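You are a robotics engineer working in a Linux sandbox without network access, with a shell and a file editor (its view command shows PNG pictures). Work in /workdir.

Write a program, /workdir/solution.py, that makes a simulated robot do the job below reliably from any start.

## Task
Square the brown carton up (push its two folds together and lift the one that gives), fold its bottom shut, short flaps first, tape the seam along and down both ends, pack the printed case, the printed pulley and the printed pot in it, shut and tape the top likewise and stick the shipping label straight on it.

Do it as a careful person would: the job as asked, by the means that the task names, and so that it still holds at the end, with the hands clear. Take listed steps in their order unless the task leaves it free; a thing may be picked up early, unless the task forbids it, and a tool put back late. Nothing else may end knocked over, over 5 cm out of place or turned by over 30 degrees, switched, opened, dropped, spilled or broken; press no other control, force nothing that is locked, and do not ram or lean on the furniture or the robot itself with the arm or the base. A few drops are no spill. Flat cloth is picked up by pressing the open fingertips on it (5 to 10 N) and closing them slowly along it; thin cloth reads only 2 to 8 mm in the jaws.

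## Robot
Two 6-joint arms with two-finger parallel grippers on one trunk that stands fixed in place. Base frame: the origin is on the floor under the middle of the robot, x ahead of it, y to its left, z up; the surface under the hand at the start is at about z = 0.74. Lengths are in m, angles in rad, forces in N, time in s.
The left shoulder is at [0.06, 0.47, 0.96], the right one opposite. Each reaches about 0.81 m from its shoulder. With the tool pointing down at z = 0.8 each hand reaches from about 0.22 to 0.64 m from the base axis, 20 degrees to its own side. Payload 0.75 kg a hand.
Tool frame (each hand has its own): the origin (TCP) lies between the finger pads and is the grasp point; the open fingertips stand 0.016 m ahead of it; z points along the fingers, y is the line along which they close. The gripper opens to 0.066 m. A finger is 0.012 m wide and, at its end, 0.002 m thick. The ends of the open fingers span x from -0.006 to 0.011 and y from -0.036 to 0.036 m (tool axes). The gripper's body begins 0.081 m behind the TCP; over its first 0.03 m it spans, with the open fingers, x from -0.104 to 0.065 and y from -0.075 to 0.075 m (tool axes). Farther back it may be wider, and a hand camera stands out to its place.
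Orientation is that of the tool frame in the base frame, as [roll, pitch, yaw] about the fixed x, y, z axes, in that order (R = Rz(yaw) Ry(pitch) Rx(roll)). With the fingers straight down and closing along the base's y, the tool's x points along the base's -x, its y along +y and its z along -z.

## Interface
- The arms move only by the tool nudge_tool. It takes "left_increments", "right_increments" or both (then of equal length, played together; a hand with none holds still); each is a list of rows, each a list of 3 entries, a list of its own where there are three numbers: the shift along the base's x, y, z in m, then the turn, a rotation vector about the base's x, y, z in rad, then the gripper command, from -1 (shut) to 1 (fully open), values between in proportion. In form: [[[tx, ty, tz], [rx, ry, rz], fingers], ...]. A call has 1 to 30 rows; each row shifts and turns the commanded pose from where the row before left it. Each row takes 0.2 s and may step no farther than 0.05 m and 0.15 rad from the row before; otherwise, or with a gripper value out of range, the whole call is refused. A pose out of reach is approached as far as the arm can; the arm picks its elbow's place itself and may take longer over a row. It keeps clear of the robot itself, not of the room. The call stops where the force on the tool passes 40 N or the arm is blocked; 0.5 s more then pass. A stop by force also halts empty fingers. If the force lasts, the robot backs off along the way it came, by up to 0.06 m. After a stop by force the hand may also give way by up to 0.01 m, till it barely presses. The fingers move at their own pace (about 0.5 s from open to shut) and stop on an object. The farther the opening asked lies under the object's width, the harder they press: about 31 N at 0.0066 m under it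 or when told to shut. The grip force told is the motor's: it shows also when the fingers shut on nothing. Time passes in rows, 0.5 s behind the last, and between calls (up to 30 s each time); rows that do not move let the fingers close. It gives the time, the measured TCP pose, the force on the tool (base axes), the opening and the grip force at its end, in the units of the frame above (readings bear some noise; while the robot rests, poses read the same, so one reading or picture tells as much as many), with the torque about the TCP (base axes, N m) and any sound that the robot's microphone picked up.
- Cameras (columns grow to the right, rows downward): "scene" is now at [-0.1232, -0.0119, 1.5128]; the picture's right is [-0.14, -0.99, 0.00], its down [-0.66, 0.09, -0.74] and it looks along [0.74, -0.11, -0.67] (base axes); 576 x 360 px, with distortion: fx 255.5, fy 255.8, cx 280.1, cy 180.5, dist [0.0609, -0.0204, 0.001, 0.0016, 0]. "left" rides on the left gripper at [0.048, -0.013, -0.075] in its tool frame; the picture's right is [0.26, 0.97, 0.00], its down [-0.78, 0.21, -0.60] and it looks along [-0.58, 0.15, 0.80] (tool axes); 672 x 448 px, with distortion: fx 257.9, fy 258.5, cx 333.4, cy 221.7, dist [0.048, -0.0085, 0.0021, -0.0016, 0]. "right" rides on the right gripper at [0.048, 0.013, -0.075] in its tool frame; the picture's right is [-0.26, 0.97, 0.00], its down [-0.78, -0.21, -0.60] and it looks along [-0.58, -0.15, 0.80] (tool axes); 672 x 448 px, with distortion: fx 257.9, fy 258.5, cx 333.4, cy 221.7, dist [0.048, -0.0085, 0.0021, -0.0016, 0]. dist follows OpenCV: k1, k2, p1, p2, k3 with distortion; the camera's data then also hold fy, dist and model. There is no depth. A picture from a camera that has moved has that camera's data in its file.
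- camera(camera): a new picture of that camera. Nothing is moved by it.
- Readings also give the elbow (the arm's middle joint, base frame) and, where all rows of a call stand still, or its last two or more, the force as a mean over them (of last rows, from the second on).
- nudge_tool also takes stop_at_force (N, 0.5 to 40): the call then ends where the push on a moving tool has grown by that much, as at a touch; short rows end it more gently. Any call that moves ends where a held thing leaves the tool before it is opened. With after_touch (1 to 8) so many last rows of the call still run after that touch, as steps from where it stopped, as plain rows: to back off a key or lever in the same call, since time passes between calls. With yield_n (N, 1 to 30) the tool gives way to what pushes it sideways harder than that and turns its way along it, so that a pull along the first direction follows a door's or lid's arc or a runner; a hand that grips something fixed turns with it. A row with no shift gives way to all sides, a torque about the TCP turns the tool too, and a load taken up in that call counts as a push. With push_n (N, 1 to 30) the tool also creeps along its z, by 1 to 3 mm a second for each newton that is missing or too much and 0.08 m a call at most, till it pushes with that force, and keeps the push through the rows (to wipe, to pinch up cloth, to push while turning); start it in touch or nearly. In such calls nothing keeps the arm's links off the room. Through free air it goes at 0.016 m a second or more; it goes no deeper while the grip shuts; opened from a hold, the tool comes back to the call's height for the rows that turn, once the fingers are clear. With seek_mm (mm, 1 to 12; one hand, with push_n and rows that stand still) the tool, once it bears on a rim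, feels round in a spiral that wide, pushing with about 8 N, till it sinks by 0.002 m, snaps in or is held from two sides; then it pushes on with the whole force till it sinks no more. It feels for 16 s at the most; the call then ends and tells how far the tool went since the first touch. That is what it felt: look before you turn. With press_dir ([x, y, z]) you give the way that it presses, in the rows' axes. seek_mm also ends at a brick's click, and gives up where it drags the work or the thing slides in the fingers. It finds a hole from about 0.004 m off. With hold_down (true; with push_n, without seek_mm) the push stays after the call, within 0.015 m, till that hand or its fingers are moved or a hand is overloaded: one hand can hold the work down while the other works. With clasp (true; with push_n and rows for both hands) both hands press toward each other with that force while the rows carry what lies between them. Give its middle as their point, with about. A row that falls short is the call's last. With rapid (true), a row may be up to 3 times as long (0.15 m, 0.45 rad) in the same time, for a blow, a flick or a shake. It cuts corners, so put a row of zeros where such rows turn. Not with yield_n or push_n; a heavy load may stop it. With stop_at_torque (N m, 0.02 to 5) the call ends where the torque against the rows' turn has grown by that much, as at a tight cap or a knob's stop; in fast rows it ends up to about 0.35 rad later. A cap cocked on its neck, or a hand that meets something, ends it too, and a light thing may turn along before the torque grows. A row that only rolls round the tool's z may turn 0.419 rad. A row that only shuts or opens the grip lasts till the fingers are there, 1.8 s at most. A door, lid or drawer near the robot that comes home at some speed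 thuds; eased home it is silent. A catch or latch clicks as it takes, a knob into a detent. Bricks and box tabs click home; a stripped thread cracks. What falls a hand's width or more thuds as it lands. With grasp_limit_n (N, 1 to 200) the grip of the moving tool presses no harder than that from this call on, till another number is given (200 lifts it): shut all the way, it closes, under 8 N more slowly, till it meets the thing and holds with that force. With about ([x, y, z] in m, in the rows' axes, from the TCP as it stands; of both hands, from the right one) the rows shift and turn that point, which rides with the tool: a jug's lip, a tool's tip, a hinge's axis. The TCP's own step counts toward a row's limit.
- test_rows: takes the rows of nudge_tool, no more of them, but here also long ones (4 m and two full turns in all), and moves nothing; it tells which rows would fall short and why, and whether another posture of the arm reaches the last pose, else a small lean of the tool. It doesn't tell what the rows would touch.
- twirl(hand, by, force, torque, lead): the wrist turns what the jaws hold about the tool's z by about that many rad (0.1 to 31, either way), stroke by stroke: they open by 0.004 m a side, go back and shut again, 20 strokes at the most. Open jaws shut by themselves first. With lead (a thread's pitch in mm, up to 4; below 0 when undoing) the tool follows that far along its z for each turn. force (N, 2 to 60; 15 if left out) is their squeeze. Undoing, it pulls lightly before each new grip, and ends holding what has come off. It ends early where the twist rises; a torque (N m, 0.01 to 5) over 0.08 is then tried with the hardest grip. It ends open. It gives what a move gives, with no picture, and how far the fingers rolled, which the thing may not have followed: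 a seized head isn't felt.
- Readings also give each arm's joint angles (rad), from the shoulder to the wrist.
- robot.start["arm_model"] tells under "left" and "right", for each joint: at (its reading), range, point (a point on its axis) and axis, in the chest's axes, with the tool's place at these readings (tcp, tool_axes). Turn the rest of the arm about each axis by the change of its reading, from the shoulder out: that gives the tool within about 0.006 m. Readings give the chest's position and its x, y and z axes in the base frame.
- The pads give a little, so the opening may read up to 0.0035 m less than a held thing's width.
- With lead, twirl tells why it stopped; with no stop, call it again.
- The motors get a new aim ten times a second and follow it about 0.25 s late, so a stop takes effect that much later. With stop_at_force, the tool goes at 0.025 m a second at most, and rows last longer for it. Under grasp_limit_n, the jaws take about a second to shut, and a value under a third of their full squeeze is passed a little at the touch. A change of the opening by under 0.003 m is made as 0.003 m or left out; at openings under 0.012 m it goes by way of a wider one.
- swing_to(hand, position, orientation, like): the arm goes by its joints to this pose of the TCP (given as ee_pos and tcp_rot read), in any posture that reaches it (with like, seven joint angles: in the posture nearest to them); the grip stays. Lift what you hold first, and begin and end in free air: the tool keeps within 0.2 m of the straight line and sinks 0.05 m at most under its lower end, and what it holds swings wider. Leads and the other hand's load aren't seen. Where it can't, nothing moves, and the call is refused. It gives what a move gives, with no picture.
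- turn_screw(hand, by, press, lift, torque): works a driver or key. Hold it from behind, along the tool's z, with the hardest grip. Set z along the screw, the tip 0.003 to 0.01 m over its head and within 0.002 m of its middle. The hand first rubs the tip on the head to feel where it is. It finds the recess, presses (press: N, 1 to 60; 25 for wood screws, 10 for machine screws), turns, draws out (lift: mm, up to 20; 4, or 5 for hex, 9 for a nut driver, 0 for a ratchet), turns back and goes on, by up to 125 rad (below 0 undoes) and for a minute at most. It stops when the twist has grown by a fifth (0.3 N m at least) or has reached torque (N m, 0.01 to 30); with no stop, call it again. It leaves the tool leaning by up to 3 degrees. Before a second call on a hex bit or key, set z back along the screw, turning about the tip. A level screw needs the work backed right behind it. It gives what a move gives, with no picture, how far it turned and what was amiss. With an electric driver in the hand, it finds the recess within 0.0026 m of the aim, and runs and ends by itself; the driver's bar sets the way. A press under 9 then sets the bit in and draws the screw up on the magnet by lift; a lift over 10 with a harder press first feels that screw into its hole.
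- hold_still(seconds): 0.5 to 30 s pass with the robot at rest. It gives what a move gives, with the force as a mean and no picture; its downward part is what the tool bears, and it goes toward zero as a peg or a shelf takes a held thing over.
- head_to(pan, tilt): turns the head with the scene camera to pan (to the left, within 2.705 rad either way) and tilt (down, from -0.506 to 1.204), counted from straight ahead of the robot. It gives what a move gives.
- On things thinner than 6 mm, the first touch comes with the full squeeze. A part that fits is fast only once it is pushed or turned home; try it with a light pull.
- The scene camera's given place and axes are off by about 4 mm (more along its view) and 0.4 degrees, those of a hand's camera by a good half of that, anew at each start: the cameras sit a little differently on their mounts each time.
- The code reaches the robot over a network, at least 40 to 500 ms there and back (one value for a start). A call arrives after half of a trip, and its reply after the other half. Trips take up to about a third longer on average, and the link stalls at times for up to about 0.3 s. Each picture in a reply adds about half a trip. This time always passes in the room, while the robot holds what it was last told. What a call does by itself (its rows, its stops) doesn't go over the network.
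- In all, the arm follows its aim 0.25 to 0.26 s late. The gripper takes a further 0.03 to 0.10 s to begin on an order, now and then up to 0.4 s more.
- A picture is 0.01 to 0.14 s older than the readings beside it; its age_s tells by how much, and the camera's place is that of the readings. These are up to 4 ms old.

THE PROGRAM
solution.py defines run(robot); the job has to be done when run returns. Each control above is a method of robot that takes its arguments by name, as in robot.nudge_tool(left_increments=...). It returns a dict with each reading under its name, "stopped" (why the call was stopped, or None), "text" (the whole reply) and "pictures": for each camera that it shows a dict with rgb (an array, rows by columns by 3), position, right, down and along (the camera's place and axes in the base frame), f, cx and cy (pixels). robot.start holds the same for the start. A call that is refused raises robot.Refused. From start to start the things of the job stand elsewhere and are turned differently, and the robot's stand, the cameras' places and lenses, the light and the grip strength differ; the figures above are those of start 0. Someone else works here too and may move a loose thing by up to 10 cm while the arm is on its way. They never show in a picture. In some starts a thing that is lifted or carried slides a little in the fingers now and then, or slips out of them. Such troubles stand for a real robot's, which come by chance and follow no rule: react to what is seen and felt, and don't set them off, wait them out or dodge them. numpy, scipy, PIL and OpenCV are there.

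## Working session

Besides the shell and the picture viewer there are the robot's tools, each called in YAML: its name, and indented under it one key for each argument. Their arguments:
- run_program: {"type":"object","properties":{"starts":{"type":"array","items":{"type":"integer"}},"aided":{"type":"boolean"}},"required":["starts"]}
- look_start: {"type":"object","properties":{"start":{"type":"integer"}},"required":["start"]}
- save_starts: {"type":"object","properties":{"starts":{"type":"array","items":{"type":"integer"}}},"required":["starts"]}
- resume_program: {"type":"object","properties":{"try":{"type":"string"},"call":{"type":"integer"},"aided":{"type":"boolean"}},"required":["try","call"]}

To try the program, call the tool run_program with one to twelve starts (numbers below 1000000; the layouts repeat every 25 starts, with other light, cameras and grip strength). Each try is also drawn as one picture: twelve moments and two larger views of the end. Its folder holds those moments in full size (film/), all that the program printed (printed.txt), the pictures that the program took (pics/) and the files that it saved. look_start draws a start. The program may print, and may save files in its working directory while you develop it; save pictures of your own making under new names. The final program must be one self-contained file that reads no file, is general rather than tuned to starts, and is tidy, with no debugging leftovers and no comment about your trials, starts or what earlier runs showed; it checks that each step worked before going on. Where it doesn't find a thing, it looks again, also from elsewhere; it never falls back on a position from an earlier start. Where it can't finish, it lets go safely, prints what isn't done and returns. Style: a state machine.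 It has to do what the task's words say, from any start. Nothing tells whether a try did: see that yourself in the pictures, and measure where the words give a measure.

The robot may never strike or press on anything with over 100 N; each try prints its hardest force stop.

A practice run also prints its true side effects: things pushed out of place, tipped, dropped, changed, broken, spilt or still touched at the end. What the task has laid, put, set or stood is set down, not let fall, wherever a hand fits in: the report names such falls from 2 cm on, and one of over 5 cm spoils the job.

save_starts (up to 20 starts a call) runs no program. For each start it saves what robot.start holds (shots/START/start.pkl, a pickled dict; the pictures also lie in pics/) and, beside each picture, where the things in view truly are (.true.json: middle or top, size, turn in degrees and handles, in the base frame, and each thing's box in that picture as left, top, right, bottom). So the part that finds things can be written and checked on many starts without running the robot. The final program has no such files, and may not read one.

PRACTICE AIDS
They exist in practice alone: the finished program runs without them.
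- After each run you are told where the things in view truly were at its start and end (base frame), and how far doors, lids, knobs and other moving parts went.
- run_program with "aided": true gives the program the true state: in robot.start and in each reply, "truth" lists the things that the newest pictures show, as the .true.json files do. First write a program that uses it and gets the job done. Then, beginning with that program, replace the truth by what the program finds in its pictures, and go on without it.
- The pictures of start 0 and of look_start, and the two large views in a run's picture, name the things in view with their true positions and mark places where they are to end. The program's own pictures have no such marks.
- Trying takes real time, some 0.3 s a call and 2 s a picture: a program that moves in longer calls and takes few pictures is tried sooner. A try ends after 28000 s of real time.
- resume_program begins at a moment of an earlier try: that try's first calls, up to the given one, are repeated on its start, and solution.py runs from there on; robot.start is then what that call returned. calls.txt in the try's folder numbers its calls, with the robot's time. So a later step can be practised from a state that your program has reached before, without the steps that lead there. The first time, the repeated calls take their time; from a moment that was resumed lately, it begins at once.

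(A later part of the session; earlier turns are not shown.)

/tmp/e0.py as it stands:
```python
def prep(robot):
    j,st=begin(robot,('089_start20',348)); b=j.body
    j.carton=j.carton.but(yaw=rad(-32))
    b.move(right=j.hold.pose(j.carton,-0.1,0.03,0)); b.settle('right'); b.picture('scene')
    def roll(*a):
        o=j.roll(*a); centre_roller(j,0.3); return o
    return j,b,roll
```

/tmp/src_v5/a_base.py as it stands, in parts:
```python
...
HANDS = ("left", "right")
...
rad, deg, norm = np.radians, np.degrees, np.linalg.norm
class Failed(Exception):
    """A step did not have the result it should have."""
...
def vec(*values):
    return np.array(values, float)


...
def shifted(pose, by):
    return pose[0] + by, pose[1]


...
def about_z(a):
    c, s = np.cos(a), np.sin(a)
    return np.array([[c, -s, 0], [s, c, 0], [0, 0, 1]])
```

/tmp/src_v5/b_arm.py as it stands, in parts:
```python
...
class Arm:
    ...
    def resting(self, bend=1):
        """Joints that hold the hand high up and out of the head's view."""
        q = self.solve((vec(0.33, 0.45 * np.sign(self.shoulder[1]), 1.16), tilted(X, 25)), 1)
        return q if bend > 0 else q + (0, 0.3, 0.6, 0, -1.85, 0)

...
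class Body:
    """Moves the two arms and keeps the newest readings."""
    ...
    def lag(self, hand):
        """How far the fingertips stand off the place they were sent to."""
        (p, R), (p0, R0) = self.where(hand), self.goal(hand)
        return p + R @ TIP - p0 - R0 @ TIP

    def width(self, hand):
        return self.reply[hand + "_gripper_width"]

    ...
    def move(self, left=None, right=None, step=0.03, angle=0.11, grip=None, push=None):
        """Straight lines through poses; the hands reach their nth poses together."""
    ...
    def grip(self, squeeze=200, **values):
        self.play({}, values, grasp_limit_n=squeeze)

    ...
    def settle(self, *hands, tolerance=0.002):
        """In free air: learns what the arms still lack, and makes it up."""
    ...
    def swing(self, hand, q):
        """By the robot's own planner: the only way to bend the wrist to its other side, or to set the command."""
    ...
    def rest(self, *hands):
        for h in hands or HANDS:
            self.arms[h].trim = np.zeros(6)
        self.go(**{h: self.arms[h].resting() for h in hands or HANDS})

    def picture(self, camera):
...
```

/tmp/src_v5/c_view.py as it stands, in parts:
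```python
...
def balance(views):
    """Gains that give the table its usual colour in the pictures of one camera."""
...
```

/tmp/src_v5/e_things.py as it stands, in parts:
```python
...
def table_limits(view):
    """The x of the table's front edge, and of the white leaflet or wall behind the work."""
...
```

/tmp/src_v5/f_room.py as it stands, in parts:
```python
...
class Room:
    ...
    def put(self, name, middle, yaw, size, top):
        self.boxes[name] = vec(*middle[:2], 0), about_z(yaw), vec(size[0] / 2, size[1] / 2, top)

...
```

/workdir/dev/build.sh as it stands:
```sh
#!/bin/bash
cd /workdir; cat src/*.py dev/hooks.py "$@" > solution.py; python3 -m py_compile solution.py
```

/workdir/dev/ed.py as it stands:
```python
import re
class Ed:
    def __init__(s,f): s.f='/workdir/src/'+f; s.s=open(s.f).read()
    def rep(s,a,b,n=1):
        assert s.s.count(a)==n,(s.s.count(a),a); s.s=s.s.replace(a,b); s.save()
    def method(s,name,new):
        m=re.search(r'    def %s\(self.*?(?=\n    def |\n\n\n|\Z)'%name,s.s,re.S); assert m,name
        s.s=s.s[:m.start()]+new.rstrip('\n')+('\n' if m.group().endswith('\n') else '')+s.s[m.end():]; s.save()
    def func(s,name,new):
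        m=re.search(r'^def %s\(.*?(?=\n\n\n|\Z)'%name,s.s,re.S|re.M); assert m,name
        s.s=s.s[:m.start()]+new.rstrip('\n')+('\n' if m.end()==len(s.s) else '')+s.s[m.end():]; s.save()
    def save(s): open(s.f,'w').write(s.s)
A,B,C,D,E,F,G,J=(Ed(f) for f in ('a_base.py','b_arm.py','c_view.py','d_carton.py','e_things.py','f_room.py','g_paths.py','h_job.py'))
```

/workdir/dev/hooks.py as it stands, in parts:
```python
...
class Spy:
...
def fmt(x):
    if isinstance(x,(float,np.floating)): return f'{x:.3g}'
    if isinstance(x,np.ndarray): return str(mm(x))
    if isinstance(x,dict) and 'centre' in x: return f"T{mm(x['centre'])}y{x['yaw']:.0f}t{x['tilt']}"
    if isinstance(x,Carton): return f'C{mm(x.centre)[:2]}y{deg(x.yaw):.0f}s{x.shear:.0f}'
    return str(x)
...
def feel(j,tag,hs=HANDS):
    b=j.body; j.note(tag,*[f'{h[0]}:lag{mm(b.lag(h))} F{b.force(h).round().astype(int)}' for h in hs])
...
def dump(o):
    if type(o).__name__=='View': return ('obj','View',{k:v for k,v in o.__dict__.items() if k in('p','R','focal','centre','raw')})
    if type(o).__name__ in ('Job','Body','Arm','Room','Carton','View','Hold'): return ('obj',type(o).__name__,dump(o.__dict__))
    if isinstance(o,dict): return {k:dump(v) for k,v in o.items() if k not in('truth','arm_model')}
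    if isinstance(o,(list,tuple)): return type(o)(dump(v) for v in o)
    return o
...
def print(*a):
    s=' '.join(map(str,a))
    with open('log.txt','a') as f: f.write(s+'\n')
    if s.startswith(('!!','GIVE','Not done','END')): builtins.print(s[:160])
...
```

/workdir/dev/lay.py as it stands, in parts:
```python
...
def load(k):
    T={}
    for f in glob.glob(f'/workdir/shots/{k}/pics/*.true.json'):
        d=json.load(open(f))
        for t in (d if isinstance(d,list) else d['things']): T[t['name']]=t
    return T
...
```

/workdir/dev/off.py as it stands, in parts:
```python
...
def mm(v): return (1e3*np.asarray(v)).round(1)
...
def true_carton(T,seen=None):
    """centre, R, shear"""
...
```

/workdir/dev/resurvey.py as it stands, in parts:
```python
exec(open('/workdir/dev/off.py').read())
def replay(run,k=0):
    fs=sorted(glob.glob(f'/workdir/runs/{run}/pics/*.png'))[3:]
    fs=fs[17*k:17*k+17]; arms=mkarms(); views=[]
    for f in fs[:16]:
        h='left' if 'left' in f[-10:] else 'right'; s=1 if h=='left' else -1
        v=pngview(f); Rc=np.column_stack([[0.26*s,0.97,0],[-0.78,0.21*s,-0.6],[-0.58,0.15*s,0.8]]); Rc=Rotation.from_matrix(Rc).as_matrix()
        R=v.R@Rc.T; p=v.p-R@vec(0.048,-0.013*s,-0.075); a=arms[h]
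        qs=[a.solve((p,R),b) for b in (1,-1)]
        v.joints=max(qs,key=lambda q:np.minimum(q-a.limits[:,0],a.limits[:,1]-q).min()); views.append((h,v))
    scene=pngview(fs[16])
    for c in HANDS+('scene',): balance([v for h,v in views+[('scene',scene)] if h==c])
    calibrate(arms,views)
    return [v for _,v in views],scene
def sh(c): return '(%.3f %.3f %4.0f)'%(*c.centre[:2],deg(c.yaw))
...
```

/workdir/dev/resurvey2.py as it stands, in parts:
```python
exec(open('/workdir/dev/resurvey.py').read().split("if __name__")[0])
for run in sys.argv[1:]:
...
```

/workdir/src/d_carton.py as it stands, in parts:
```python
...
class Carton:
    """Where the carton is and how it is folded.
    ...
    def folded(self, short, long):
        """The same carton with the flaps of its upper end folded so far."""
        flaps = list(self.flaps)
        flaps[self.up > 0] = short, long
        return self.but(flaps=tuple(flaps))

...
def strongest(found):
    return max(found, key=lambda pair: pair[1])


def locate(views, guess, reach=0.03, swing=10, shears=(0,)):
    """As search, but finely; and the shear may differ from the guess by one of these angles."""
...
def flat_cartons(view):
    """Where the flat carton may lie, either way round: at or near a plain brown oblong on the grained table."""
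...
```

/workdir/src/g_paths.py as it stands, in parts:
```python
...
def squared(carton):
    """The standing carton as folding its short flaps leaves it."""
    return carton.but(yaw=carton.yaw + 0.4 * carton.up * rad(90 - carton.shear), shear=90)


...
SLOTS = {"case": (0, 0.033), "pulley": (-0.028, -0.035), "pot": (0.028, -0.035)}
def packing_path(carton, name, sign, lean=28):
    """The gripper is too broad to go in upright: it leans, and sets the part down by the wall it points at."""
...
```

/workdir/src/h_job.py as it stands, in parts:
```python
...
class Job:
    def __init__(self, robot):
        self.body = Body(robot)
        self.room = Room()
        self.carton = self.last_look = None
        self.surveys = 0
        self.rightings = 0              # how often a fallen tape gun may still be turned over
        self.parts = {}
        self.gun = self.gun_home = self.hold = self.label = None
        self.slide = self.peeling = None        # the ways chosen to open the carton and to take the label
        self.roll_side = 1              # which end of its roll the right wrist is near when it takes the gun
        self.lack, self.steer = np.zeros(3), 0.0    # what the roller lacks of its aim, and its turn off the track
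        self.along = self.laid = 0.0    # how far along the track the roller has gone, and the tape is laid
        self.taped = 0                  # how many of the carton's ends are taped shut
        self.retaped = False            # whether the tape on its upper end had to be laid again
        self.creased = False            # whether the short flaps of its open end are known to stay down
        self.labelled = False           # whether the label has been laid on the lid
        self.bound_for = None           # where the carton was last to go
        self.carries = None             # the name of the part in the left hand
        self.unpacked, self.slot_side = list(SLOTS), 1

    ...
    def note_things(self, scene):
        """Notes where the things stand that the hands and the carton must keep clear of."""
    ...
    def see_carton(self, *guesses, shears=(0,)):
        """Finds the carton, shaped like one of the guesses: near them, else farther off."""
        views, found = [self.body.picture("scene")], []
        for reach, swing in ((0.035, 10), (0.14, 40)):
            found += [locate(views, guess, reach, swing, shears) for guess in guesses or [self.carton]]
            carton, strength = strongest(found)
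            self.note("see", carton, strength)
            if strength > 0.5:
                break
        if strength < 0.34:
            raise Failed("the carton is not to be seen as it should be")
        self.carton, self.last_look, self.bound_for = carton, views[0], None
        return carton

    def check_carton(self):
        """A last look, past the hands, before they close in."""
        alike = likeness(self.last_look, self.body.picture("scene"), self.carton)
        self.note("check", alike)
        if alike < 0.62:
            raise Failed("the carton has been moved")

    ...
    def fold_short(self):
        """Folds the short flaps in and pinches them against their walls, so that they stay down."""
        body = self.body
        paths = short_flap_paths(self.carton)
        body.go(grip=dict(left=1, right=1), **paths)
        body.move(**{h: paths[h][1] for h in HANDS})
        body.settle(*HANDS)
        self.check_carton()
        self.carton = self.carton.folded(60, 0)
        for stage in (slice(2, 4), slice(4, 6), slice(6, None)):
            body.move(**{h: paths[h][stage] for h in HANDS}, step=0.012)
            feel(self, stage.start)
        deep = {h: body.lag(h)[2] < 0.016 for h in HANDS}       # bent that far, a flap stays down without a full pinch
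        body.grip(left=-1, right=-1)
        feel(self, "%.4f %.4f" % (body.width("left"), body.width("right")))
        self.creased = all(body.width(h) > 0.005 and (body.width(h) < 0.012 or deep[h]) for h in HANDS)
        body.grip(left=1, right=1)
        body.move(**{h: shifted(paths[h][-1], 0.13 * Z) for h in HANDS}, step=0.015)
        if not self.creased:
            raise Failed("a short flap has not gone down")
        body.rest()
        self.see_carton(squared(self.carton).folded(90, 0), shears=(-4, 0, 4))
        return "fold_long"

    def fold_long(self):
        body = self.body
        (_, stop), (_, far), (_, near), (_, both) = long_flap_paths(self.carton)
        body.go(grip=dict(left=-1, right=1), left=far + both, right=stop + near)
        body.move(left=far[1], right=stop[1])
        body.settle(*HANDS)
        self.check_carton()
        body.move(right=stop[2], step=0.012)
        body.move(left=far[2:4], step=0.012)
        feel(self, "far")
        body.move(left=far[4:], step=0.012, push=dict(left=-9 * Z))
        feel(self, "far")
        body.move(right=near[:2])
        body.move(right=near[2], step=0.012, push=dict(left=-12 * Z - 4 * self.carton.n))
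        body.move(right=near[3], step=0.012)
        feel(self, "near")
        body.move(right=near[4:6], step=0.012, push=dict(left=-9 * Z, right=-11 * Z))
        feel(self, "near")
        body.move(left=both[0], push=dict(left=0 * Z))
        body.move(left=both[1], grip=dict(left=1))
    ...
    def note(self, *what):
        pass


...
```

```bash
cd /workdir && python3 - <<'EOF'
exec(open('/workdir/dev/ed.py').read())
J.rep('''            carton, strength = strongest(found)
            if strength > 0.5:''','''            carton, strength = strongest((c, s - 0.05 * isinstance(c, Upended)) for c, s in found)
            if strength > 0.5:''')
EOF
cat > dev/prep.py <<'EOF'
src=open('/workdir/dev/resurvey.py').read().split("def sh(")[0].replace("for c in HANDS+('scene',): balance([v for h,v in views+[('scene',scene)] if h==c])","gains={c:balance([v for h,v in views+[('scene',scene)] if h==c]) for c in HANDS+('scene',)}").replace("return [v for _,v in views],scene","return [v for _,v in views],scene,arms,gains")
exec(src)
for run in sys.argv[1:]:
    views,scene,arms,gains=replay(run)
    rough,_,carton,s=max([(r,s,*locate(views,r,0.021,3)) for r,s in flat_cartons(scene)],key=lambda f:f[1]+f[3])
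    R=about_z(carton.yaw-rough.yaw); head=scene.p,scene.R=carton.centre+R@(scene.p-rough.centre),R@scene.R
    pickle.dump(dict(off={h:(a.offset,a.mount) for h,a in arms.items()},gains=gains,head=head,lim=table_limits(scene)),open(f'/workdir/runs/{run}/prep.pkl','wb')); print(run,s)
EOF
OMP_NUM_THREADS=1 python3 dev/prep.py 156_start300 156_start322
cat > dev/rs.py <<'EOF'

def restore(robot,name):
    spy=Spy(robot); j=Job(spy); b=j.body; d=pickle.load(open(f'/workdir/runs/{name}/prep.pkl','rb'))
    for h,a in b.arms.items():
        a.offset,a.mount=d['off'][h]; a.goal=a.q=a.q+a.offset; a.astray=True
    b.gains,b.head=d['gains'],d['head']; j.room.front,back=d['lim']; j.room.put("leaflet", vec(back + 0.1, 0, 0), 0, (0.2, 1.2), 1.0)
    for h in HANDS: b.swing(h,b.arms[h].resting())
    return j
def go(j,state,until):
    fails=0
    for _ in range(40):
        if not state or state==until or fails>3: return
        print('==',j.body.robot.n,state,fmt(j.carton),type(j.carton).__name__,j.carton.up)
        try: state=getattr(j,state)()
        except (Failed,j.body.robot.Refused) as e: print('!!',state,e); fails+=1; state='recover'
EOF
cat > /tmp/tail.py <<'EOF'
def run(robot):
    j=restore(robot,'156_start300'); j.taped=1
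    j.carton=j.bound_for=Carton((0.39,0.03),rad(-25),1,90,((90,90),(0,0)))
    go(j,'take_stock','take_gun')
EOF
bash dev/build.sh dev/rs.py /tmp/tail.py
```

```text
156_start300 0.29122721011185415
156_start322 0.31673507116729593
Traceback (most recent call last):
  File "<stdin>", line 2, in <module>
  File "<string>", line 5, in rep
AssertionError: (0, '            carton, strength = strongest(found)\n            if strength > 0.5:')
```

resume_program:
  try: "156_start300"
  call: 252
  aided: true

```text
start 300: the program ran to its end; ended at 740 s after 186 calls; force stops 0; side effects: carton back top is still touched; carton front top is still touched; picture: runs/157_start300/film.png
truly, at the start (base frame, m): brown carton middle [0.429, -0.052, 0.742], turned -85.0 degrees; printed case middle [0.451, 0.306, 0.763], turned -117.0 degrees; brown carton inside top [0.385, -0.055, 0.818], turned -85.0 degrees; printed pulley middle [0.53, 0.253, 0.764], turned -123.0 degrees; printed pot middle [0.609, 0.201, 0.769], turned -123.0 degrees; shipping label middle [0.61, -0.303, 0.815], turned -103.0 degrees; parts board middle [0.53, 0.253, 0.744], turned -123.0 degrees; brown carton left wall middle [0.426, -0.017, 0.748], turned to 2.0 degrees (shut 90.0, open 0.0); brown carton left bottom flap middle [0.342, -0.023, 0.748], turned to 0.0 degrees (shut 90.0, open 0.0); brown carton front bottom flap middle [0.341, -0.059, 0.742], turned to 0.0 degrees (shut 90.0, open 0.0); brown carton left top flap middle [0.511, -0.01, 0.748], turned to 0.0 degrees (shut 90.0, open 0.0); brown carton back bottom flap middle [0.353, -0.208, 0.751], turned to 0.0 degrees (shut 90.0, open 0.0); brown carton front top flap middle [0.518, -0.044, 0.742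], turned to 0.0 degrees (shut 90.0, open 0.0); brown carton back wall middle [0.441, -0.201, 0.751], turned to 178.0 degrees (shut 90.0, open 0.0); brown carton back top flap middle [0.53, -0.194, 0.751], turned to 0.0 degrees (shut 90.0, open 0.0)
truly, at the end (base frame, m): brown carton middle [0.417, -0.138, 0.792], turned 151.0 degrees; shipping label middle [0.61, -0.303, 0.815], turned -103.0 degrees; brown carton right top flap middle [0.387, -0.033, 0.838], turned to 91.9 degrees (shut 90.0, open 0.0); brown carton right wall middle [0.353, -0.016, 0.792], turned to 88.2 degrees (shut 90.0, open 0.0); brown carton back top flap middle [0.468, -0.034, 0.843], turned to 90.4 degrees (shut 90.0, open 0.0); brown carton front top flap middle [0.435, -0.104, 0.843], turned to 90.4 degrees (shut 90.0, open 0.0); brown carton back wall middle [0.486, -0.001, 0.792], turned to 91.8 degrees (shut 90.0, open 0.0); brown carton left top flap middle [0.516, -0.105, 0.837], turned to 93.2 degrees (shut 90.0, open 0.0); brown carton left wall middle [0.55, -0.123, 0.792], turned to 88.2 degrees (shut 90.0, open 0.0); parts board middle [0.53, 0.253, 0.744], turned -124.0 degrees; label feeder middle [0.636, -0.309, 0.777], turned -103.0 degrees; red tape gun middle [0.49, -0.504, 0.769], turned 1.0 degrees
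truly, parts that move: brown carton left wall turns from 90 (shut) to 0 (open) degrees: 2 at the start, 2 to 135 on the way, 88.2 at the end; brown carton left bottom flap turns from 90 (shut) to 0 (open) degrees: 0 at the start, 0 to 172 on the way, 89.9 at the end; brown carton front bottom flap turns from 90 (shut) to 0 (open) degrees: 0 at the start, -2.7 to 90.8 on the way, 90.2 at the end; brown carton left top flap turns from 90 (shut) to 0 (open) degrees: 0 at the start, 0 to 172 on the way, 93.2 at the end; brown carton back bottom flap turns from 90 (shut) to 0 (open) degrees: 0 at the start, -7.5 to 90.5 on the way, 90.1 at the end; brown carton front top flap turns from 90 (shut) to 0 (open) degrees: 0 at the start, -0.3 to 90.4 on the way, 90.4 at the end; brown carton back wall turns from 90 (shut) to 0 (open) degrees: 178 at the start, 45 to 178 on the way, 91.8 at the end; brown carton back top flap turns from 90 (shut) to 0 (open) degrees: 0 at the start, -0.9 to 90.4 on the way, 90.4 at the end
```

```bash
cd /workdir; cut -c1-170 runs/157_start300/printed.txt | grep -v ">>" | head -60; sed -n '/def see_carton/,/def check_carton/p' src/h_job.py; python3 - <<'EOF'
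import pickle,glob,numpy as np
fs=sorted(glob.glob('/workdir/runs/157_start300/*_l.pkl'))
d=pickle.load(open(fs[-2],'rb')); T=d['T']; print(fs[-2])
exec(open('/workdir/dev/off.py').read())
c,R,th=true_carton(T,{t['name'].replace('brown carton ','') for t in d['truth']}) 
u=R[:,0]*np.sign(R[0,0]); n=np.cross(Z,u)
for k in ('case','pulley','pot'): p=vec(*T['printed '+k]['centre'])-c; print(k,mm([p@u,p@n,p[2]]),T['printed '+k]['tilt'])
EOF
```

```text
    def see_carton(self, *guesses, shears=(0,)):
        """Finds the carton, shaped like one of the guesses: near them, else farther off."""
        views, found = [self.body.picture("scene")], []
        for reach, swing in ((0.035, 10), (0.14, 40)):
            found += [locate(views, guess, reach, swing, shears) for guess in guesses or [self.carton]]
            carton, strength = strongest(found)
            self.note("see", carton, strength)
            if strength > 0.5:
                break
        if strength < 0.34:
            raise Failed("the carton is not to be seen as it should be")
        self.carton, self.last_look, self.bound_for = carton, views[0], None
        return carton

    def check_carton(self):
/workdir/runs/157_start300/139_l.pkl
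case [ -2.9  34.2 -34.5] 0
pulley [-35.3 -31.  -30.5] 0
pot [ 18.8 -35.5 -26.5] 6
```

```bash
cd /workdir && ls -la runs/157_start300 | head -12; wc runs/157_start300/printed.txt; ls runs/157_start300 | grep -v -E "^[0-9]{3}_" ; tail -5 dev/hooks.py; for f in runs/157_start300/*.txt; do echo $f; done; grep -v ">>" runs/157_start300/log.txt 2>/dev/null | cut -c1-150 | head -50
```

```text
total 52832
drwxr-xr-x   4 agent agent    4096 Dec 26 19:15 .
drwxr-xr-x 322 agent agent   12288 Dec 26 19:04 ..
-rw-r--r--   1 agent agent  625552 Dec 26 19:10 003_s.pkl
-rw-r--r--   1 agent agent  303753 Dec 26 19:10 003_s.png
-rw-r--r--   1 agent agent  625552 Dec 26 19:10 004_s.pkl
-rw-r--r--   1 agent agent  303705 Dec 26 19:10 004_s.png
-rw-r--r--   1 agent agent  625552 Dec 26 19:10 005_s.pkl
-rw-r--r--   1 agent agent  303729 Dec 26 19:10 005_s.png
-rw-r--r--   1 agent agent  627771 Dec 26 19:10 010_s.pkl
-rw-r--r--   1 agent agent  305215 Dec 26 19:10 010_s.png
-rw-r--r--   1 agent agent  627771 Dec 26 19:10 013_s.pkl
0 0 0 runs/157_start300/printed.txt
calls.txt
film
film.png
log.pkl
log.txt
pics
printed.txt
solution.py
def resume(b,paths,again):
    for h,a in b.arms.items():
        if h+' hand' in b.reply['stopped']: print(f'  #{b.robot.n} STOP',h,'q',a.q.round(2),'tcp',mm(b.where(h)[0]),'F',b.force(h).round(),'push',a.push.round(),'load',a.load[0],'again',again)
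    return _resume(b,paths,again)
Body.resume=resume
runs/157_start300/calls.txt
runs/157_start300/log.txt
runs/157_start300/printed.txt
== 2 take_stock C[390  30]y-25s90 Carton 1
#3 feeder [ 611 -303  815] 1.22 None 
#4 see C[423  26]y-23s81 0.531  T:[432  26 854] y72 s90 u_z-1.00 v_z0.00
== 4 right_carton C[423  26]y-23s81 Upended -1
#5 see C[423  26]y-23s81 0.529  T:[432  26 854] y72 s90 u_z-1.00 v_z0.00
#10 check 0.923  T:[432  26 854] y69 s88 u_z-1.00 v_z0.00 B95/?/90/90
#13 0 span0.152 c[433  26 855] y65 uz-1.00 wz0.02 s88 l:[-40   1  72][ 26 -18  70]F[ 1  2 12] r:[ 13   3 -81][-48 -26 -80]F[ -6   2 -15]
#15 0 span0.151 c[432  27 896] y16 uz-1.00 wz0.01 s88 l:[-39   0  71][ 26 -18  70]F[  8 -14  11] r:[ 14   3 -80][-48 -26 -80]F[ 9 -5 -1]
#17 0 span0.149 c[392 -11 964] y7 uz-1.00 wz0.00 s88 l:[-40   2  71][ 26 -16  71]F[  7 -12   4] r:[ 14   4 -78][-48 -25 -77]F[ 6 -5  1]
#19 4 span0.151 c[403 -14 972] y-11 uz-0.69 wz-0.00 s88 l:[-43  -1  74][ 22 -18  70]F[15 -3  4] r:[  2   1 -77][-60 -29 -77]F[ 0  5 -9]
#21 8 span0.154 c[406  -8 981] y-11 uz0.02 wz0.01 s88 l:[-44  -5  75][ 22 -23  71]F[15  7  7] r:[ -5 -10 -81][-66 -39 -78]F[ 3  3 -2]
#23 12 span0.157 c[373 -47 950] y-16 uz0.01 wz0.07 s88 l:[-44  -4  73][ 22 -23  71]F[-5  1 13] r:[ -3 -13 -84][-65 -41 -80]F[ 1  3 -4]
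#25 12 span0.157 c[372 -45 883] y-16 uz0.00 wz0.10 s88 l:[-43  -4  72][ 22 -23  71]F[ 5 -2 11] r:[ -3 -14 -86][-65 -42 -81]F[ -3  -6 -10]
#27 12 span0.157 c[370 -46 870] y-17 uz0.00 wz0.06 s88 l:[-42  -3  73][ 23 -23  72]F[-4 -3 14] r:[  0 -10 -84][-62 -38 -81]F[ -8 -10 -17]
#33 see C[355 -49]y-13s88 0.44 
#33 see C[355 -49]y-13s88 0.44 
== 33 turn_over C[355 -49]y-13s88 Carton -1
#38 check 0.949  T:[366 -51 867] y-14 s88 u_z0.00 v_z-1.00 B94/?/90/90
#41 -12 span0.152 c[367 -49 866] y-13 uz-0.00 wz-0.00 s88 l:[19 11 72][-46  31  72]F[-6 -5 14] r:[-41   9 -80][ 21  37 -80]F[ -4  -8 -17]
#43 -12 span0.152 c[365 -48 925] y-13 uz0.00 wz-0.02 s88 l:[19 12 72][-47  31  73]F[9 6 5] r:[-41   9 -79][ 21  38 -79]F[ 6 10 -3]
#45 -8 span0.150 c[394 -10 981] y-15 uz0.00 wz-0.01 s88 l:[19 13 71][-46  31  72]F[0 4 6] r:[-41  10 -79][ 21  39 -79]F[  0   9 -10]
#47 -4 span0.150 c[392  -8 983] y-15 uz0.71 wz0.02 s88 l:[21  9 71][-45  28  71]F[-4 -7 10] r:[-40  -2 -78][ 21  27 -78]F[ 3 -3 -7]
#49 0 span0.151 c[390 -10 981] y-105 uz1.00 wz0.04 s88 l:[25  7 75][-40  27  71]F[ 1 -8  9] r:[-32 -10 -78][ 29  19 -77]F[  3  -7 -12]
#51 4 span0.152 c[392 -10 980] y170 uz0.70 wz-0.02 s88 l:[29 10 76][-36  29  71]F[-15   5   4] r:[-21  -8 -77][ 41  21 -76]F[-1 -7 -8]
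#53 8 span0.152 c[390 -10 979] y169 uz-0.01 wz-0.10 s88 l:[30 14 77][-36  32  71]F[-14  -5   6] r:[-14   1 -77][ 48  30 -76]F[-4 -5 -2]
#55 12 span0.158 c[364  53 875] y159 uz-0.02 wz-0.08 s88 l:[27 16 77][-38  33  72]F[ 2  3 10] r:[-13  -1 -81][ 49  28 -81]F[  5   4 -20]
#57 12 span0.158 c[365  54 811] y158 uz-0.02 wz-0.07 s88 l:[27 16 75][-38  33  72]F[ 3  5 11] r:[-12   0 -82][ 49  29 -82]F[  5   6 -18]
#59 12 span0.158 c[365  55 795] y158 uz-0.00 wz-0.04 s88 l:[26 14 75][-39  33  72]F[5 7 8] r:[-13   1 -83][ 49  29 -82]F[  5   7 -15]
#63 see C[355  54]y-19s88 0.534 
== 63 place_open C[355  54]y-19s88 Carton 1
#63 goal C[355  54]y-19s88 
== 63 seek_part C[355  54]y-19s88 Carton 1
== 64 pick_part C[355  54]y-19s88 Carton 1
#64 pick (array([0.442, 0.897, 0.   ]), 25) 1 None 
#69 case [ 6 -6  0] 50.2 (array([0.442, 0.897, 0.   ]), 25) [0.451, 0.306, 0.763] -117 None 
#71 case [-1 -3  0] 56.9 (array([0.442, 0.897, 0.   ]), 25) [0.451, 0.306, 0.763] -117 None 
#73 width 0.0524 None 
== 75 put_part C[355  54]y-19s88 Carton 1
#76 see C[354  55]y-18s88 0.518  T:[365  52 792] y162 s88 u_z-0.00 v_z1.00 B91/?/?/90
#78 check 0.935  T:[365  52 792] y162 s88 u_z-0.00 v_z1.00 B91/?/90/90
#79 0.0524 [3 1 6]  T:[365  52 792] y162 s88 u_z-0.00 v_z1.00 B91/?/90/90
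== 81 check_part C[354  55]y-18s88 Carton 1
#83 case 40 T[372  85 758]y-108t0  T:[365  52 792] y162 s88 u_z0.00 v_z1.00 B?/92/90/90
#85 see C[356  54]y-19s88 0.519 
== 85 seek_part C[356  54]y-19s88 Carton 1
== 86 pick_part C[356  54]y-19s88 Carton 1
#86 pick (array([ 0.911, -0.413,  0.   ]), 25) 1 None 
#91 pulley [  1 -14   0] 85.8 (array([ 0.911, -0.413,  0.   ]), 25) [0.53, 0.253, 0.764] -124 None 
#96 pulley [0 0 0] 82.8 (array([ 0.911, -0.413,  0.   ]), 25) [0.53, 0.253, 0.764] -124 None 
#98 width 0.0504 None 
```

```bash
cd /workdir && python3 - <<'EOF'
exec(open('/workdir/dev/ed.py').read())
J.rep('''            carton, strength = strongest(found)
            self.note("see", carton, strength)''','''            carton, strength = strongest((c, s - 0.05 * isinstance(c, Upended)) for c, s in found)
            self.note("see", carton, strength)''')
J.rep('''        self.labelled = False ''','''        self.shifted_pot = False        # whether the pot has been drawn out of a flap's way
        self.labelled = False ''')
s=J.s; a=s.index('        deep = {h: body.lag(h)[2]'); b=s.index('    def fold_long(self):'); print(s[a:b])
J.rep(s[a:b],'''        deep = {h: body.lag(h)[2] < 0.016 for h in HANDS}       # bent that far, a flap stays down without a full pinch
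        body.grip(left=-1, right=-1)
        self.note("pinch", body.width("left"), body.width("right"), body.lag("left"), body.lag("right"))
        blocked = self.carton.up > 0 and body.width("right") > 0.012 and not self.shifted_pot
        self.creased = not blocked and all(
            body.width(h) > 0.005 and (body.width(h) < 0.012 or deep[h]) for h in HANDS)
        body.grip(left=1, right=1)
        body.move(**{h: shifted(paths[h][-1], 0.13 * Z) for h in HANDS}, step=0.015)
        if not (self.creased or blocked):
            raise Failed("a short flap has not gone down")
        body.rest()
        self.see_carton(squared(self.carton).folded(90, 0), shears=(-4, 0, 4))
        return "shift_pot" if blocked else "fold_long"

    def shift_pot(self):
        """The far flap has come down on the pot: shut fingertips inside the pot draw it toward the middle."""
        body, u = self.body, self.carton.u
        self.shifted_pot = True
        path = [shifted(pose, (SLOTS["pot"][0] - SLOTS["pulley"][0] - 0.004) * u)
                for pose in packing_path(self.carton, "pulley", self.slot_side)]
        drawn = [shifted(pose, -0.026 * u) for pose in path[::-1]]
        body.go(grip=dict(left=-1), left=path)
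        body.settle("left")
        self.check_carton()
        body.move(left=path[1:] + drawn[:1], step=0.012)
        body.move(left=[shifted(drawn[0], 0.008 * u)] + path[-2::-1], step=0.02)
        body.rest("left")
        self.see_carton()
        return "fold_short"

''')
EOF
cat > /tmp/tail.py <<'EOF'
def where_parts(j):
    r=j.body.robot; c,R,th=true_carton(r.T); u=R[:,0]*np.sign(R[0,0]); n=np.cross(Z,u)
    print('   parts',[(k,mm([p@u,p@n,p[2]]).tolist(),r.T['printed '+k]['tilt'],'printed '+k in r.seen) for k in ('case','pulley','pot') if 'printed '+k in r.T for p in [vec(*r.T['printed '+k]['centre'])-c]])
_sp=Job.shift_pot
def sp(j):
    where_parts(j); r=_sp(j); where_parts(j); return r
Job.shift_pot=sp
def run(robot):
    j=restore(robot,'156_start322'); j.taped=1; j.unpacked=[]
    j.carton=Carton((0.39,-0.1),rad(-22),1,90,((90,90),(0,0))); j.see_carton(shears=(-6,0,6)); j.note_things(j.last_look); where_parts(j)
    go(j,'fold_short','take_gun')
EOF
bash dev/build.sh dev/rs.py /tmp/tail.py; sed -n 336,346p runs/156_start322/calls.txt | tr '\n' ';'
```

```text
        deep = {h: body.lag(h)[2] < 0.016 for h in HANDS}       # bent that far, a flap stays down without a full pinch
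        body.grip(left=-1, right=-1)
        feel(self, "%.4f %.4f" % (body.width("left"), body.width("right")))
        self.creased = all(body.width(h) > 0.005 and (body.width(h) < 0.012 or deep[h]) for h in HANDS)
        body.grip(left=1, right=1)
        body.move(**{h: shifted(paths[h][-1], 0.13 * Z) for h in HANDS}, step=0.015)
        if not self.creased:
            raise Failed("a short flap has not gone down")
        body.rest()
        self.see_carton(squared(self.carton).folded(90, 0), shears=(-4, 0, 4))
        return "fold_long"


336 611.6 s nudge_tool;337 613.0 s nudge_tool;338 614.0 s nudge_tool;339 619.0 s nudge_tool;340 619.3 s camera;341 626.8 s nudge_tool;342 628.0 s nudge_tool;343 629.0 s nudge_tool;344 630.0 s nudge_tool;345 630.2 s camera;346 632.4 s nudge_tool;
```

resume_program:
  try: "156_start322"
  call: 340
  aided: true

```text
start 322: the program crashed; ended at 622 s after 3 calls; force stops 0; side effects: none; picture: runs/158_start322/film.png
truly, at the start (base frame, m): brown carton middle [0.471, -0.026, 0.742], turned -113.0 degrees; printed case middle [0.397, 0.407, 0.763], turned -140.0 degrees; brown carton inside top [0.43, -0.009, 0.818], turned -113.0 degrees; printed pulley middle [0.451, 0.328, 0.764], turned -146.0 degrees; printed pot middle [0.504, 0.25, 0.769], turned -146.0 degrees; shipping label middle [0.619, -0.264, 0.815], turned -89.0 degrees; brown carton back bottom flap middle [0.331, -0.13, 0.751], turned to 0.0 degrees (shut 90.0, open 0.0); brown carton back wall middle [0.413, -0.164, 0.751], turned to 178.0 degrees (shut 90.0, open 0.0); brown carton front bottom flap middle [0.389, 0.008, 0.742], turned to 0.0 degrees (shut 90.0, open 0.0); brown carton left bottom flap middle [0.407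, 0.039, 0.748], turned to 0.0 degrees (shut 90.0, open 0.0); brown carton back top flap middle [0.495, -0.199, 0.751], turned to 0.0 degrees (shut 90.0, open 0.0); brown carton left wall middle [0.485, 0.006, 0.748], turned to 2.0 degrees (shut 90.0, open 0.0); parts board middle [0.451, 0.328, 0.744], turned -146.0 degrees; brown carton front top flap middle [0.553, -0.061, 0.742], turned to 0.0 degrees (shut 90.0, open 0.0); brown carton left top flap middle [0.563, -0.027, 0.748], turned to 0.0 degrees (shut 90.0, open 0.0); label feeder middle [0.645, -0.264, 0.777], turned -89.0 degrees
truly, at the end (base frame, m): brown carton middle [0.398, -0.144, 0.792], turned 151.0 degrees; printed case middle [0.446, -0.048, 0.758], turned 59.0 degrees; brown carton inside top [0.435, -0.077, 0.748], turned 151.0 degrees; printed pulley middle [0.4, -0.099, 0.762], turned 79.0 degrees; printed pot middle [0.445, -0.123, 0.767], turned 101.0 degrees; shipping label middle [0.619, -0.264, 0.815], turned -89.0 degrees; brown carton front top flap middle [0.397, -0.144, 0.881], turned to -0.9 degrees (shut 90.0, open 0.0); red tape gun middle [0.471, -0.43, 0.769], turned -9.0 degrees
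truly, parts that move: brown carton back bottom flap turns from 90 (shut) to 0 (open) degrees: 0 at the start, -7.8 to 90.4 on the way, 90.1 at the end; brown carton back wall turns from 90 (shut) to 0 (open) degrees: 178 at the start, 45 to 178 on the way, 92.6 at the end; brown carton front bottom flap turns from 90 (shut) to 0 (open) degrees: 0 at the start, -6.2 to 90.4 on the way, 90 at the end; brown carton left bottom flap turns from 90 (shut) to 0 (open) degrees: 0 at the start, 0 to 172 on the way, 89.8 at the end; brown carton back top flap turns from 90 (shut) to 0 (open) degrees: 0 at the start, -0.7 to 4.2 on the way, 0.8 at the end; brown carton left wall turns from 90 (shut) to 0 (open) degrees: 2 at the start, 2 to 135 on the way, 87.4 at the end; brown carton front top flap turns from 90 (shut) to 0 (open) degrees: 0 at the start, -1.1 to 3.7 on the way, -0.9 at the end; brown carton left top flap turns from 90 (shut) to 0 (open) degrees: 0 at the start, 0 to 0 on the way, 0 at the end
Traceback (most recent call last):
  File "solution.py", line 2599, in run
    j.carton=Carton((0.39,-0.1),rad(-22),1,90,((90,90),(0,0))); j.see_carton(shears=(-6,0,6)); j.note_things(j.last_look); where_parts(j)
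                                                                                                                           ~~~~~~~~~~~^^^
  File "solution.py", line 2591, in where_parts
    r=j.body.robot; c,R,th=true_carton(r.T); u=R[:,0]*np.sign(R[0,0]); n=np.cross(Z,u)
                    ^^^^^^
TypeError: cannot unpack non-iterable NoneType object
```

```bash
cd /workdir && cut -c1-200 runs/158_start322/log.txt | head -50
```

```text
#3 see C[427 -73]y-28s92 0.403 
#3 see C[439 -78]y-30s86 0.504 
#3 feeder [ 626 -270  815] 1.26 None 
```

```bash
cd /workdir && python3 - <<'EOF'
s=open('/tmp/tail.py').read()
s=s.replace("r=j.body.robot; c,R,th=true_carton(r.T); u=R[:,0]*np.sign(R[0,0]); n=np.cross(Z,u)","r=j.body.robot; c,u,n=j.carton.centre,j.carton.u,j.carton.n").replace("Carton((0.39,-0.1),rad(-22)","Carton((0.435,-0.077),rad(-29)")
open('/tmp/tail.py','w').write(s)
EOF
bash dev/build.sh dev/rs.py /tmp/tail.py
```

```text
(no output)
```

resume_program:
  try: "156_start322"
  call: 340
  aided: true

```text
start 322: the program ran to its end; ended at 682 s after 32 calls; force stops 0; side effects: carton back top is still touched; carton front top is still touched; picture: runs/159_start322/film.png
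truly, at the start (base frame, m): brown carton middle [0.471, -0.026, 0.742], turned -113.0 degrees; printed case middle [0.397, 0.407, 0.763], turned -140.0 degrees; brown carton inside top [0.43, -0.009, 0.818], turned -113.0 degrees; printed pulley middle [0.451, 0.328, 0.764], turned -146.0 degrees; printed pot middle [0.504, 0.25, 0.769], turned -146.0 degrees; shipping label middle [0.619, -0.264, 0.815], turned -89.0 degrees; brown carton back bottom flap middle [0.331, -0.13, 0.751], turned to 0.0 degrees (shut 90.0, open 0.0); brown carton back wall middle [0.413, -0.164, 0.751], turned to 178.0 degrees (shut 90.0, open 0.0); brown carton front bottom flap middle [0.389, 0.008, 0.742], turned to 0.0 degrees (shut 90.0, open 0.0); brown carton left bottom flap middle [0.407, 0.039, 0.748], turned to 0.0 degrees (shut 90.0, open 0.0); brown carton back top flap middle [0.495, -0.199, 0.751], turned to 0.0 degrees (shut 90.0, open 0.0); brown carton left wall middle [0.485, 0.006, 0.748], turned to 2.0 degrees (shut 90.0, open 0.0); parts board middle [0.451, 0.328, 0.744], turned -146.0 degrees; brown carton front top flap middle [0.553, -0.061, 0.742], turned to 0.0 degrees (shut 90.0, open 0.0); brown carton left top flap middle [0.563, -0.027, 0.748], turned to 0.0 degrees (shut 90.0, open 0.0); label feeder middle [0.645, -0.264, 0.777], turned -89.0 degrees
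truly, at the end (base frame, m): brown carton middle [0.399, -0.144, 0.792], turned 150.0 degrees; shipping label middle [0.619, -0.264, 0.815], turned -89.0 degrees; brown carton right top flap middle [0.371, -0.038, 0.838], turned to 91.8 degrees (shut 90.0, open 0.0); brown carton right wall middle [0.337, -0.021, 0.792], turned to 87.4 degrees (shut 90.0, open 0.0); brown carton back top flap middle [0.451, -0.041, 0.843], turned to 90.4 degrees (shut 90.0, open 0.0); brown carton front top flap middle [0.418, -0.111, 0.843], turned to 90.4 degrees (shut 90.0, open 0.0); brown carton back wall middle [0.47, -0.008, 0.792], turned to 92.6 degrees (shut 90.0, open 0.0); brown carton left top flap middle [0.498, -0.114, 0.838], turned to 91.8 degrees (shut 90.0, open 0.0); brown carton left wall middle [0.532, -0.131, 0.792], turned to 87.4 degrees (shut 90.0, open 0.0); parts board middle [0.451, 0.328, 0.744], turned -146.0 degrees; label feeder middle [0.645, -0.264, 0.777], turned -89.0 degrees; red tape gun middle [0.471, -0.43, 0.769], turned -9.0 degrees
truly, parts that move: brown carton back bottom flap turns from 90 (shut) to 0 (open) degrees: 0 at the start, 0 to 0 on the way, 0 at the end; brown carton back wall turns from 90 (shut) to 0 (open) degrees: 178 at the start, 92.6 to 178 on the way, 92.6 at the end; brown carton front bottom flap turns from 90 (shut) to 0 (open) degrees: 0 at the start, 0 to 0 on the way, 0 at the end; brown carton left bottom flap turns from 90 (shut) to 0 (open) degrees: 0 at the start, 0 to 89.8 on the way, 89.7 at the end; brown carton back top flap turns from 90 (shut) to 0 (open) degrees: 0 at the start, 0 to 90.4 on the way, 90.4 at the end; brown carton left wall turns from 90 (shut) to 0 (open) degrees: 2 at the start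, 2 to 87.4 on the way, 87.4 at the end; brown carton front top flap turns from 90 (shut) to 0 (open) degrees: 0 at the start, -0.9 to 90.4 on the way, 90.4 at the end; brown carton left top flap turns from 90 (shut) to 0 (open) degrees: 0 at the start, 0 to 172 on the way, 91.8 at the end
```

```bash
cd /workdir && cut -c1-200 runs/159_start322/log.txt | head -50
```

```text
#3 see C[438 -78]y-30s87 0.506 
#3 feeder [ 626 -270  815] 1.25 None 
   parts [('case', [-8, 30, -36], 0, True), ('pulley', [-22, -37, -32], 8, True), ('pot', [29, -36, -27], 10, True)]
== 3 fold_short C[438 -78]y-30s87 Carton 1
#6 check 0.988  T:[432 -75 792] y151 s87 u_z-0.00 v_z1.00 B90/?/?/?
#7 2 l:lag[-1  0  4] F[-11  18   1] r:lag[ 5 -5  7] F[-11 -10   2]  T:[432 -75 792] y151 s87 u_z-0.00 v_z1.00 B90/?/?/? T18/28/-1/1
#8 4 l:lag[4 0 6] F[-1  1  6] r:lag[1 2 8] F[2 1 9]  T:[432 -75 792] y151 s87 u_z-0.00 v_z1.00 B90/?/?/? T77/83/-1/0
#9 6 l:lag[7 1 7] F[ 4 -3  8] r:lag[-1  2  7] F[-12  -6   6]  T:[432 -75 792] y151 s87 u_z-0.00 v_z1.00 B90/?/?/? T126/121/-1/0
#10 pinch 0.0078 0.0078 [5 0 4] [0 1 1]  T:[435 -78 792] y151 s87 u_z-0.00 v_z1.00 B90/?/?/? T172/172/-1/0
#14 see C[438 -79]y-30s88 0.6 
== 14 fold_long C[438 -79]y-30s88 Carton 1
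#19 check 0.99  T:[434 -78 792] y151 s87 u_z-0.00 v_z1.00 B90/?/?/? T92/92/-1/0
#21 far l:lag[14 11  4] F[-4 18  1] r:lag[-3  1  0] F[-7 -7  2]  T:[437 -84 792] y151 s87 u_z-0.00 v_z1.00 B90/?/?/? T92/92/8/37
#22 far l:lag[-4 -1  0] F[ 0 -6 16] r:lag[-3  1 -1] F[-5 -4  1]  T:[435 -75 792] y151 s87 u_z-0.00 v_z1.00 B90/?/?/? T92/92/2/90
#25 near l:lag[-4  0  0] F[ 6 -3 17] r:lag[-3 -1  0] F[-10 -12   4]  T:[435 -75 792] y151 s87 u_z-0.00 v_z1.00 B90/?/?/? T92/92/40/90
#26 near l:lag[-4 -1  0] F[-2 -1 12] r:lag[-6  0 -2] F[ 4  5 11]  T:[435 -75 792] y151 s87 u_z-0.00 v_z1.00 B90/?/?/? T92/92/90/90
#29 both l:lag[-4  5 -2] F[-2  2 24] r:lag[-6  0 -2] F[ 4  4 10]  T:[435 -75 792] y151 s87 u_z-0.00 v_z1.00 B90/?/?/? T92/92/90/90
#31 held l:lag[-3  4 -1] F[-1  2 22] r:lag[ 0  2 -2] F[-6  0 -7]  T:[435 -76 792] y150 s87 u_z-0.00 v_z1.00 B90/?/?/? T92/92/90/90
#32 seam C[439 -78]y-30s88 0.377  T:[435 -76 792] y150 s87 u_z-0.00 v_z1.00 B90/?/?/? T92/92/90/90
```

```bash
cd /workdir && cat >> /tmp/tail.py <<'EOF'
_grip=Body.grip; once=[1]
def grip(b,squeeze=200,**v):
    if once and v==dict(left=-1,right=-1): once.pop(); v=dict(left=-1)
    return _grip(b,squeeze,**v)
Body.grip=grip
_move=Body.move
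def move(b,*a,**k):
    _move(b,*a,**k)
    if getattr(b,'spy',None): j=b.spy; b.picture('scene'); feel(j,'mv',('left',)); where_parts(j)
Body.move=move
def sp2(j):
    j.body.spy=j
    try: return sp(j)
    finally: j.body.spy=None
Job.shift_pot=sp2
EOF
bash dev/build.sh dev/rs.py /tmp/tail.py
```

```text
(no output)
```

resume_program:
  try: "156_start322"
  call: 340
  aided: true

```text
start 322: the program ran to its end; ended at 727 s after 58 calls; force stops 0; side effects: carton back top is still touched; carton front top is still touched; picture: runs/160_start322/film.png
truly, at the start (base frame, m): brown carton middle [0.471, -0.026, 0.742], turned -113.0 degrees; printed case middle [0.397, 0.407, 0.763], turned -140.0 degrees; brown carton inside top [0.43, -0.009, 0.818], turned -113.0 degrees; printed pulley middle [0.451, 0.328, 0.764], turned -146.0 degrees; printed pot middle [0.504, 0.25, 0.769], turned -146.0 degrees; shipping label middle [0.619, -0.264, 0.815], turned -89.0 degrees; brown carton back bottom flap middle [0.331, -0.13, 0.751], turned to 0.0 degrees (shut 90.0, open 0.0); brown carton back wall middle [0.413, -0.164, 0.751], turned to 178.0 degrees (shut 90.0, open 0.0); brown carton front bottom flap middle [0.389, 0.008, 0.742], turned to 0.0 degrees (shut 90.0, open 0.0); brown carton left bottom flap middle [0.407, 0.039, 0.748], turned to 0.0 degrees (shut 90.0, open 0.0); brown carton back top flap middle [0.495, -0.199, 0.751], turned to 0.0 degrees (shut 90.0, open 0.0); brown carton left wall middle [0.485, 0.006, 0.748], turned to 2.0 degrees (shut 90.0, open 0.0); parts board middle [0.451, 0.328, 0.744], turned -146.0 degrees; brown carton front top flap middle [0.553, -0.061, 0.742], turned to 0.0 degrees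 (shut 90.0, open 0.0); brown carton left top flap middle [0.563, -0.027, 0.748], turned to 0.0 degrees (shut 90.0, open 0.0); label feeder middle [0.645, -0.264, 0.777], turned -89.0 degrees
truly, at the end (base frame, m): brown carton middle [0.399, -0.143, 0.792], turned 149.0 degrees; shipping label middle [0.619, -0.264, 0.815], turned -89.0 degrees; brown carton right top flap middle [0.372, -0.036, 0.835], turned to 96.0 degrees (shut 90.0, open 0.0); brown carton right wall middle [0.339, -0.018, 0.792], turned to 87.4 degrees (shut 90.0, open 0.0); brown carton back top flap middle [0.452, -0.04, 0.843], turned to 90.5 degrees (shut 90.0, open 0.0); brown carton front top flap middle [0.418, -0.11, 0.843], turned to 90.3 degrees (shut 90.0, open 0.0); brown carton back wall middle [0.471, -0.007, 0.792], turned to 92.6 degrees (shut 90.0, open 0.0); brown carton left top flap middle [0.497, -0.114, 0.838], turned to 91.6 degrees (shut 90.0, open 0.0); brown carton left wall middle [0.531, -0.132, 0.792], turned to 87.4 degrees (shut 90.0, open 0.0); parts board middle [0.451, 0.328, 0.744], turned -146.0 degrees; label feeder middle [0.645, -0.264, 0.777], turned -89.0 degrees; red tape gun middle [0.471, -0.43, 0.769], turned -9.0 degrees
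truly, parts that move: brown carton back bottom flap turns from 90 (shut) to 0 (open) degrees: 0 at the start, 0 to 0 on the way, 0 at the end; brown carton back wall turns from 90 (shut) to 0 (open) degrees: 178 at the start, 92.6 to 178 on the way, 92.6 at the end; brown carton front bottom flap turns from 90 (shut) to 0 (open) degrees: 0 at the start, 0 to 0 on the way, 0 at the end; brown carton left bottom flap turns from 90 (shut) to 0 (open) degrees: 0 at the start, 0 to 89.8 on the way, 89.7 at the end; brown carton back top flap turns from 90 (shut) to 0 (open) degrees: 0 at the start, 0 to 90.5 on the way, 90.5 at the end; brown carton left wall turns from 90 (shut) to 0 (open) degrees: 2 at the start, 2 to 87.4 on the way, 87.4 at the end; brown carton front top flap turns from 90 (shut) to 0 (open) degrees: 0 at the start, -0.9 to 90.4 on the way, 90.3 at the end; brown carton left top flap turns from 90 (shut) to 0 (open) degrees: 0 at the start, 0 to 172 on the way, 91.6 at the end
!! shift_pot the left arm cannot reach there
```

```bash
cd /workdir && cut -c1-180 runs/160_start322/log.txt | sed -n 8,50p
```

```text
#12 6 l:lag[6 0 8] F[ 4 -4  7] r:lag[2 3 8] F[-13  -7   6]  T:[432 -75 792] y151 s87 u_z-0.00 v_z1.00 B90/?/?/? T126/119/-1/0
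#13 pinch 0.0075 0.066 [ 3 -1  4] [1 5 6]  T:[435 -77 792] y152 s87 u_z-0.00 v_z1.00 B90/?/?/? T124/172/-1/0
#17 see C[438 -79]y-30s90 0.542 
== 17 shift_pot C[438 -79]y-30s90 Carton 1
   parts [('case', [-5, 29, -36], 0, True), ('pulley', [-23, -36, -32], 8, False), ('pot', [32, -36, -27], 7, True)]
!! shift_pot the left arm cannot reach there
== 17 recover C[438 -79]y-30s90 Carton 1
== 24 take_stock C[438 -79]y-30s90 Carton 1
#25 feeder [ 626 -270  815] 1.24 None 
#26 see C[439 -80]y-30s88 0.539 
== 26 place_open C[439 -80]y-30s88 Carton 1
#26 goal C[439 -80]y-30s88 
== 26 fold_short C[439 -80]y-30s88 Carton 1
#32 check 0.987  T:[436 -79 792] y151 s87 u_z-0.00 v_z1.00 B90/?/?/? T70/92/-1/0
#33 2 l:lag[2 1 0] F[-8 17 -2] r:lag[0 0 4] F[-16 -10  -1]  T:[436 -79 792] y151 s87 u_z-0.00 v_z1.00 B90/?/?/? T70/92/-1/0
#34 4 l:lag[4 1 0] F[ 2 -5  4] r:lag[2 2 6] F[3 1 5]  T:[436 -79 792] y151 s87 u_z-0.00 v_z1.00 B90/?/?/? T81/92/-1/0
#35 6 l:lag[5 1 3] F[ 3 -4  6] r:lag[2 3 6] F[-15  -8   5]  T:[438 -79 792] y152 s87 u_z-0.00 v_z1.00 B90/?/?/? T123/128/-1/0
#36 pinch 0.0078 0.0078 [6 0 3] [2 4 2]  T:[438 -79 792] y152 s87 u_z-0.00 v_z1.00 B90/?/?/? T172/172/-1/0
#40 see C[441 -80]y-30s88 0.573 
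== 40 fold_long C[441 -80]y-30s88 Carton 1
#45 check 0.991  T:[436 -78 792] y151 s87 u_z-0.00 v_z1.00 B90/?/?/? T92/96/-1/0
#47 far l:lag[13 10  2] F[-4 14  4] r:lag[-1  1 -1] F[-6 -7  2]  T:[438 -84 792] y150 s87 u_z-0.00 v_z1.00 B90/?/?/? T92/96/8/41
#48 far l:lag[-4 -1 -1] F[-1 -4 19] r:lag[-2  1 -2] F[-5 -5  1]  T:[435 -74 792] y150 s87 u_z-0.00 v_z1.00 B90/?/?/? T92/96/2/90
#51 near l:lag[-4 -1 -1] F[ 0  7 18] r:lag[ 0 -6 -1] F[ -9 -12   2]  T:[435 -74 792] y150 s87 u_z-0.00 v_z1.00 B90/?/?/? T92/96/39/90
#52 near l:lag[-4 -1 -1] F[-6  4 13] r:lag[-3 -1 -3] F[ 3  2 15]  T:[435 -74 792] y150 s87 u_z-0.00 v_z1.00 B90/?/?/? T92/96/90/90
#55 both l:lag[-4  4 -1] F[-3  4 23] r:lag[-2 -2 -3] F[ 2  1 16]  T:[435 -74 792] y150 s87 u_z-0.00 v_z1.00 B90/?/?/? T92/96/90/90
#57 held l:lag[-3  3 -1] F[-4  4 23] r:lag[-2  0 -1] F[-5  0 -8]  T:[435 -75 792] y149 s87 u_z-0.00 v_z1.00 B90/?/?/? T92/96/90/90
#58 seam C[442 -79]y-31s88 0.391  T:[435 -75 792] y149 s87 u_z-0.00 v_z1.00 B90/?/?/? T92/96/90/90
```

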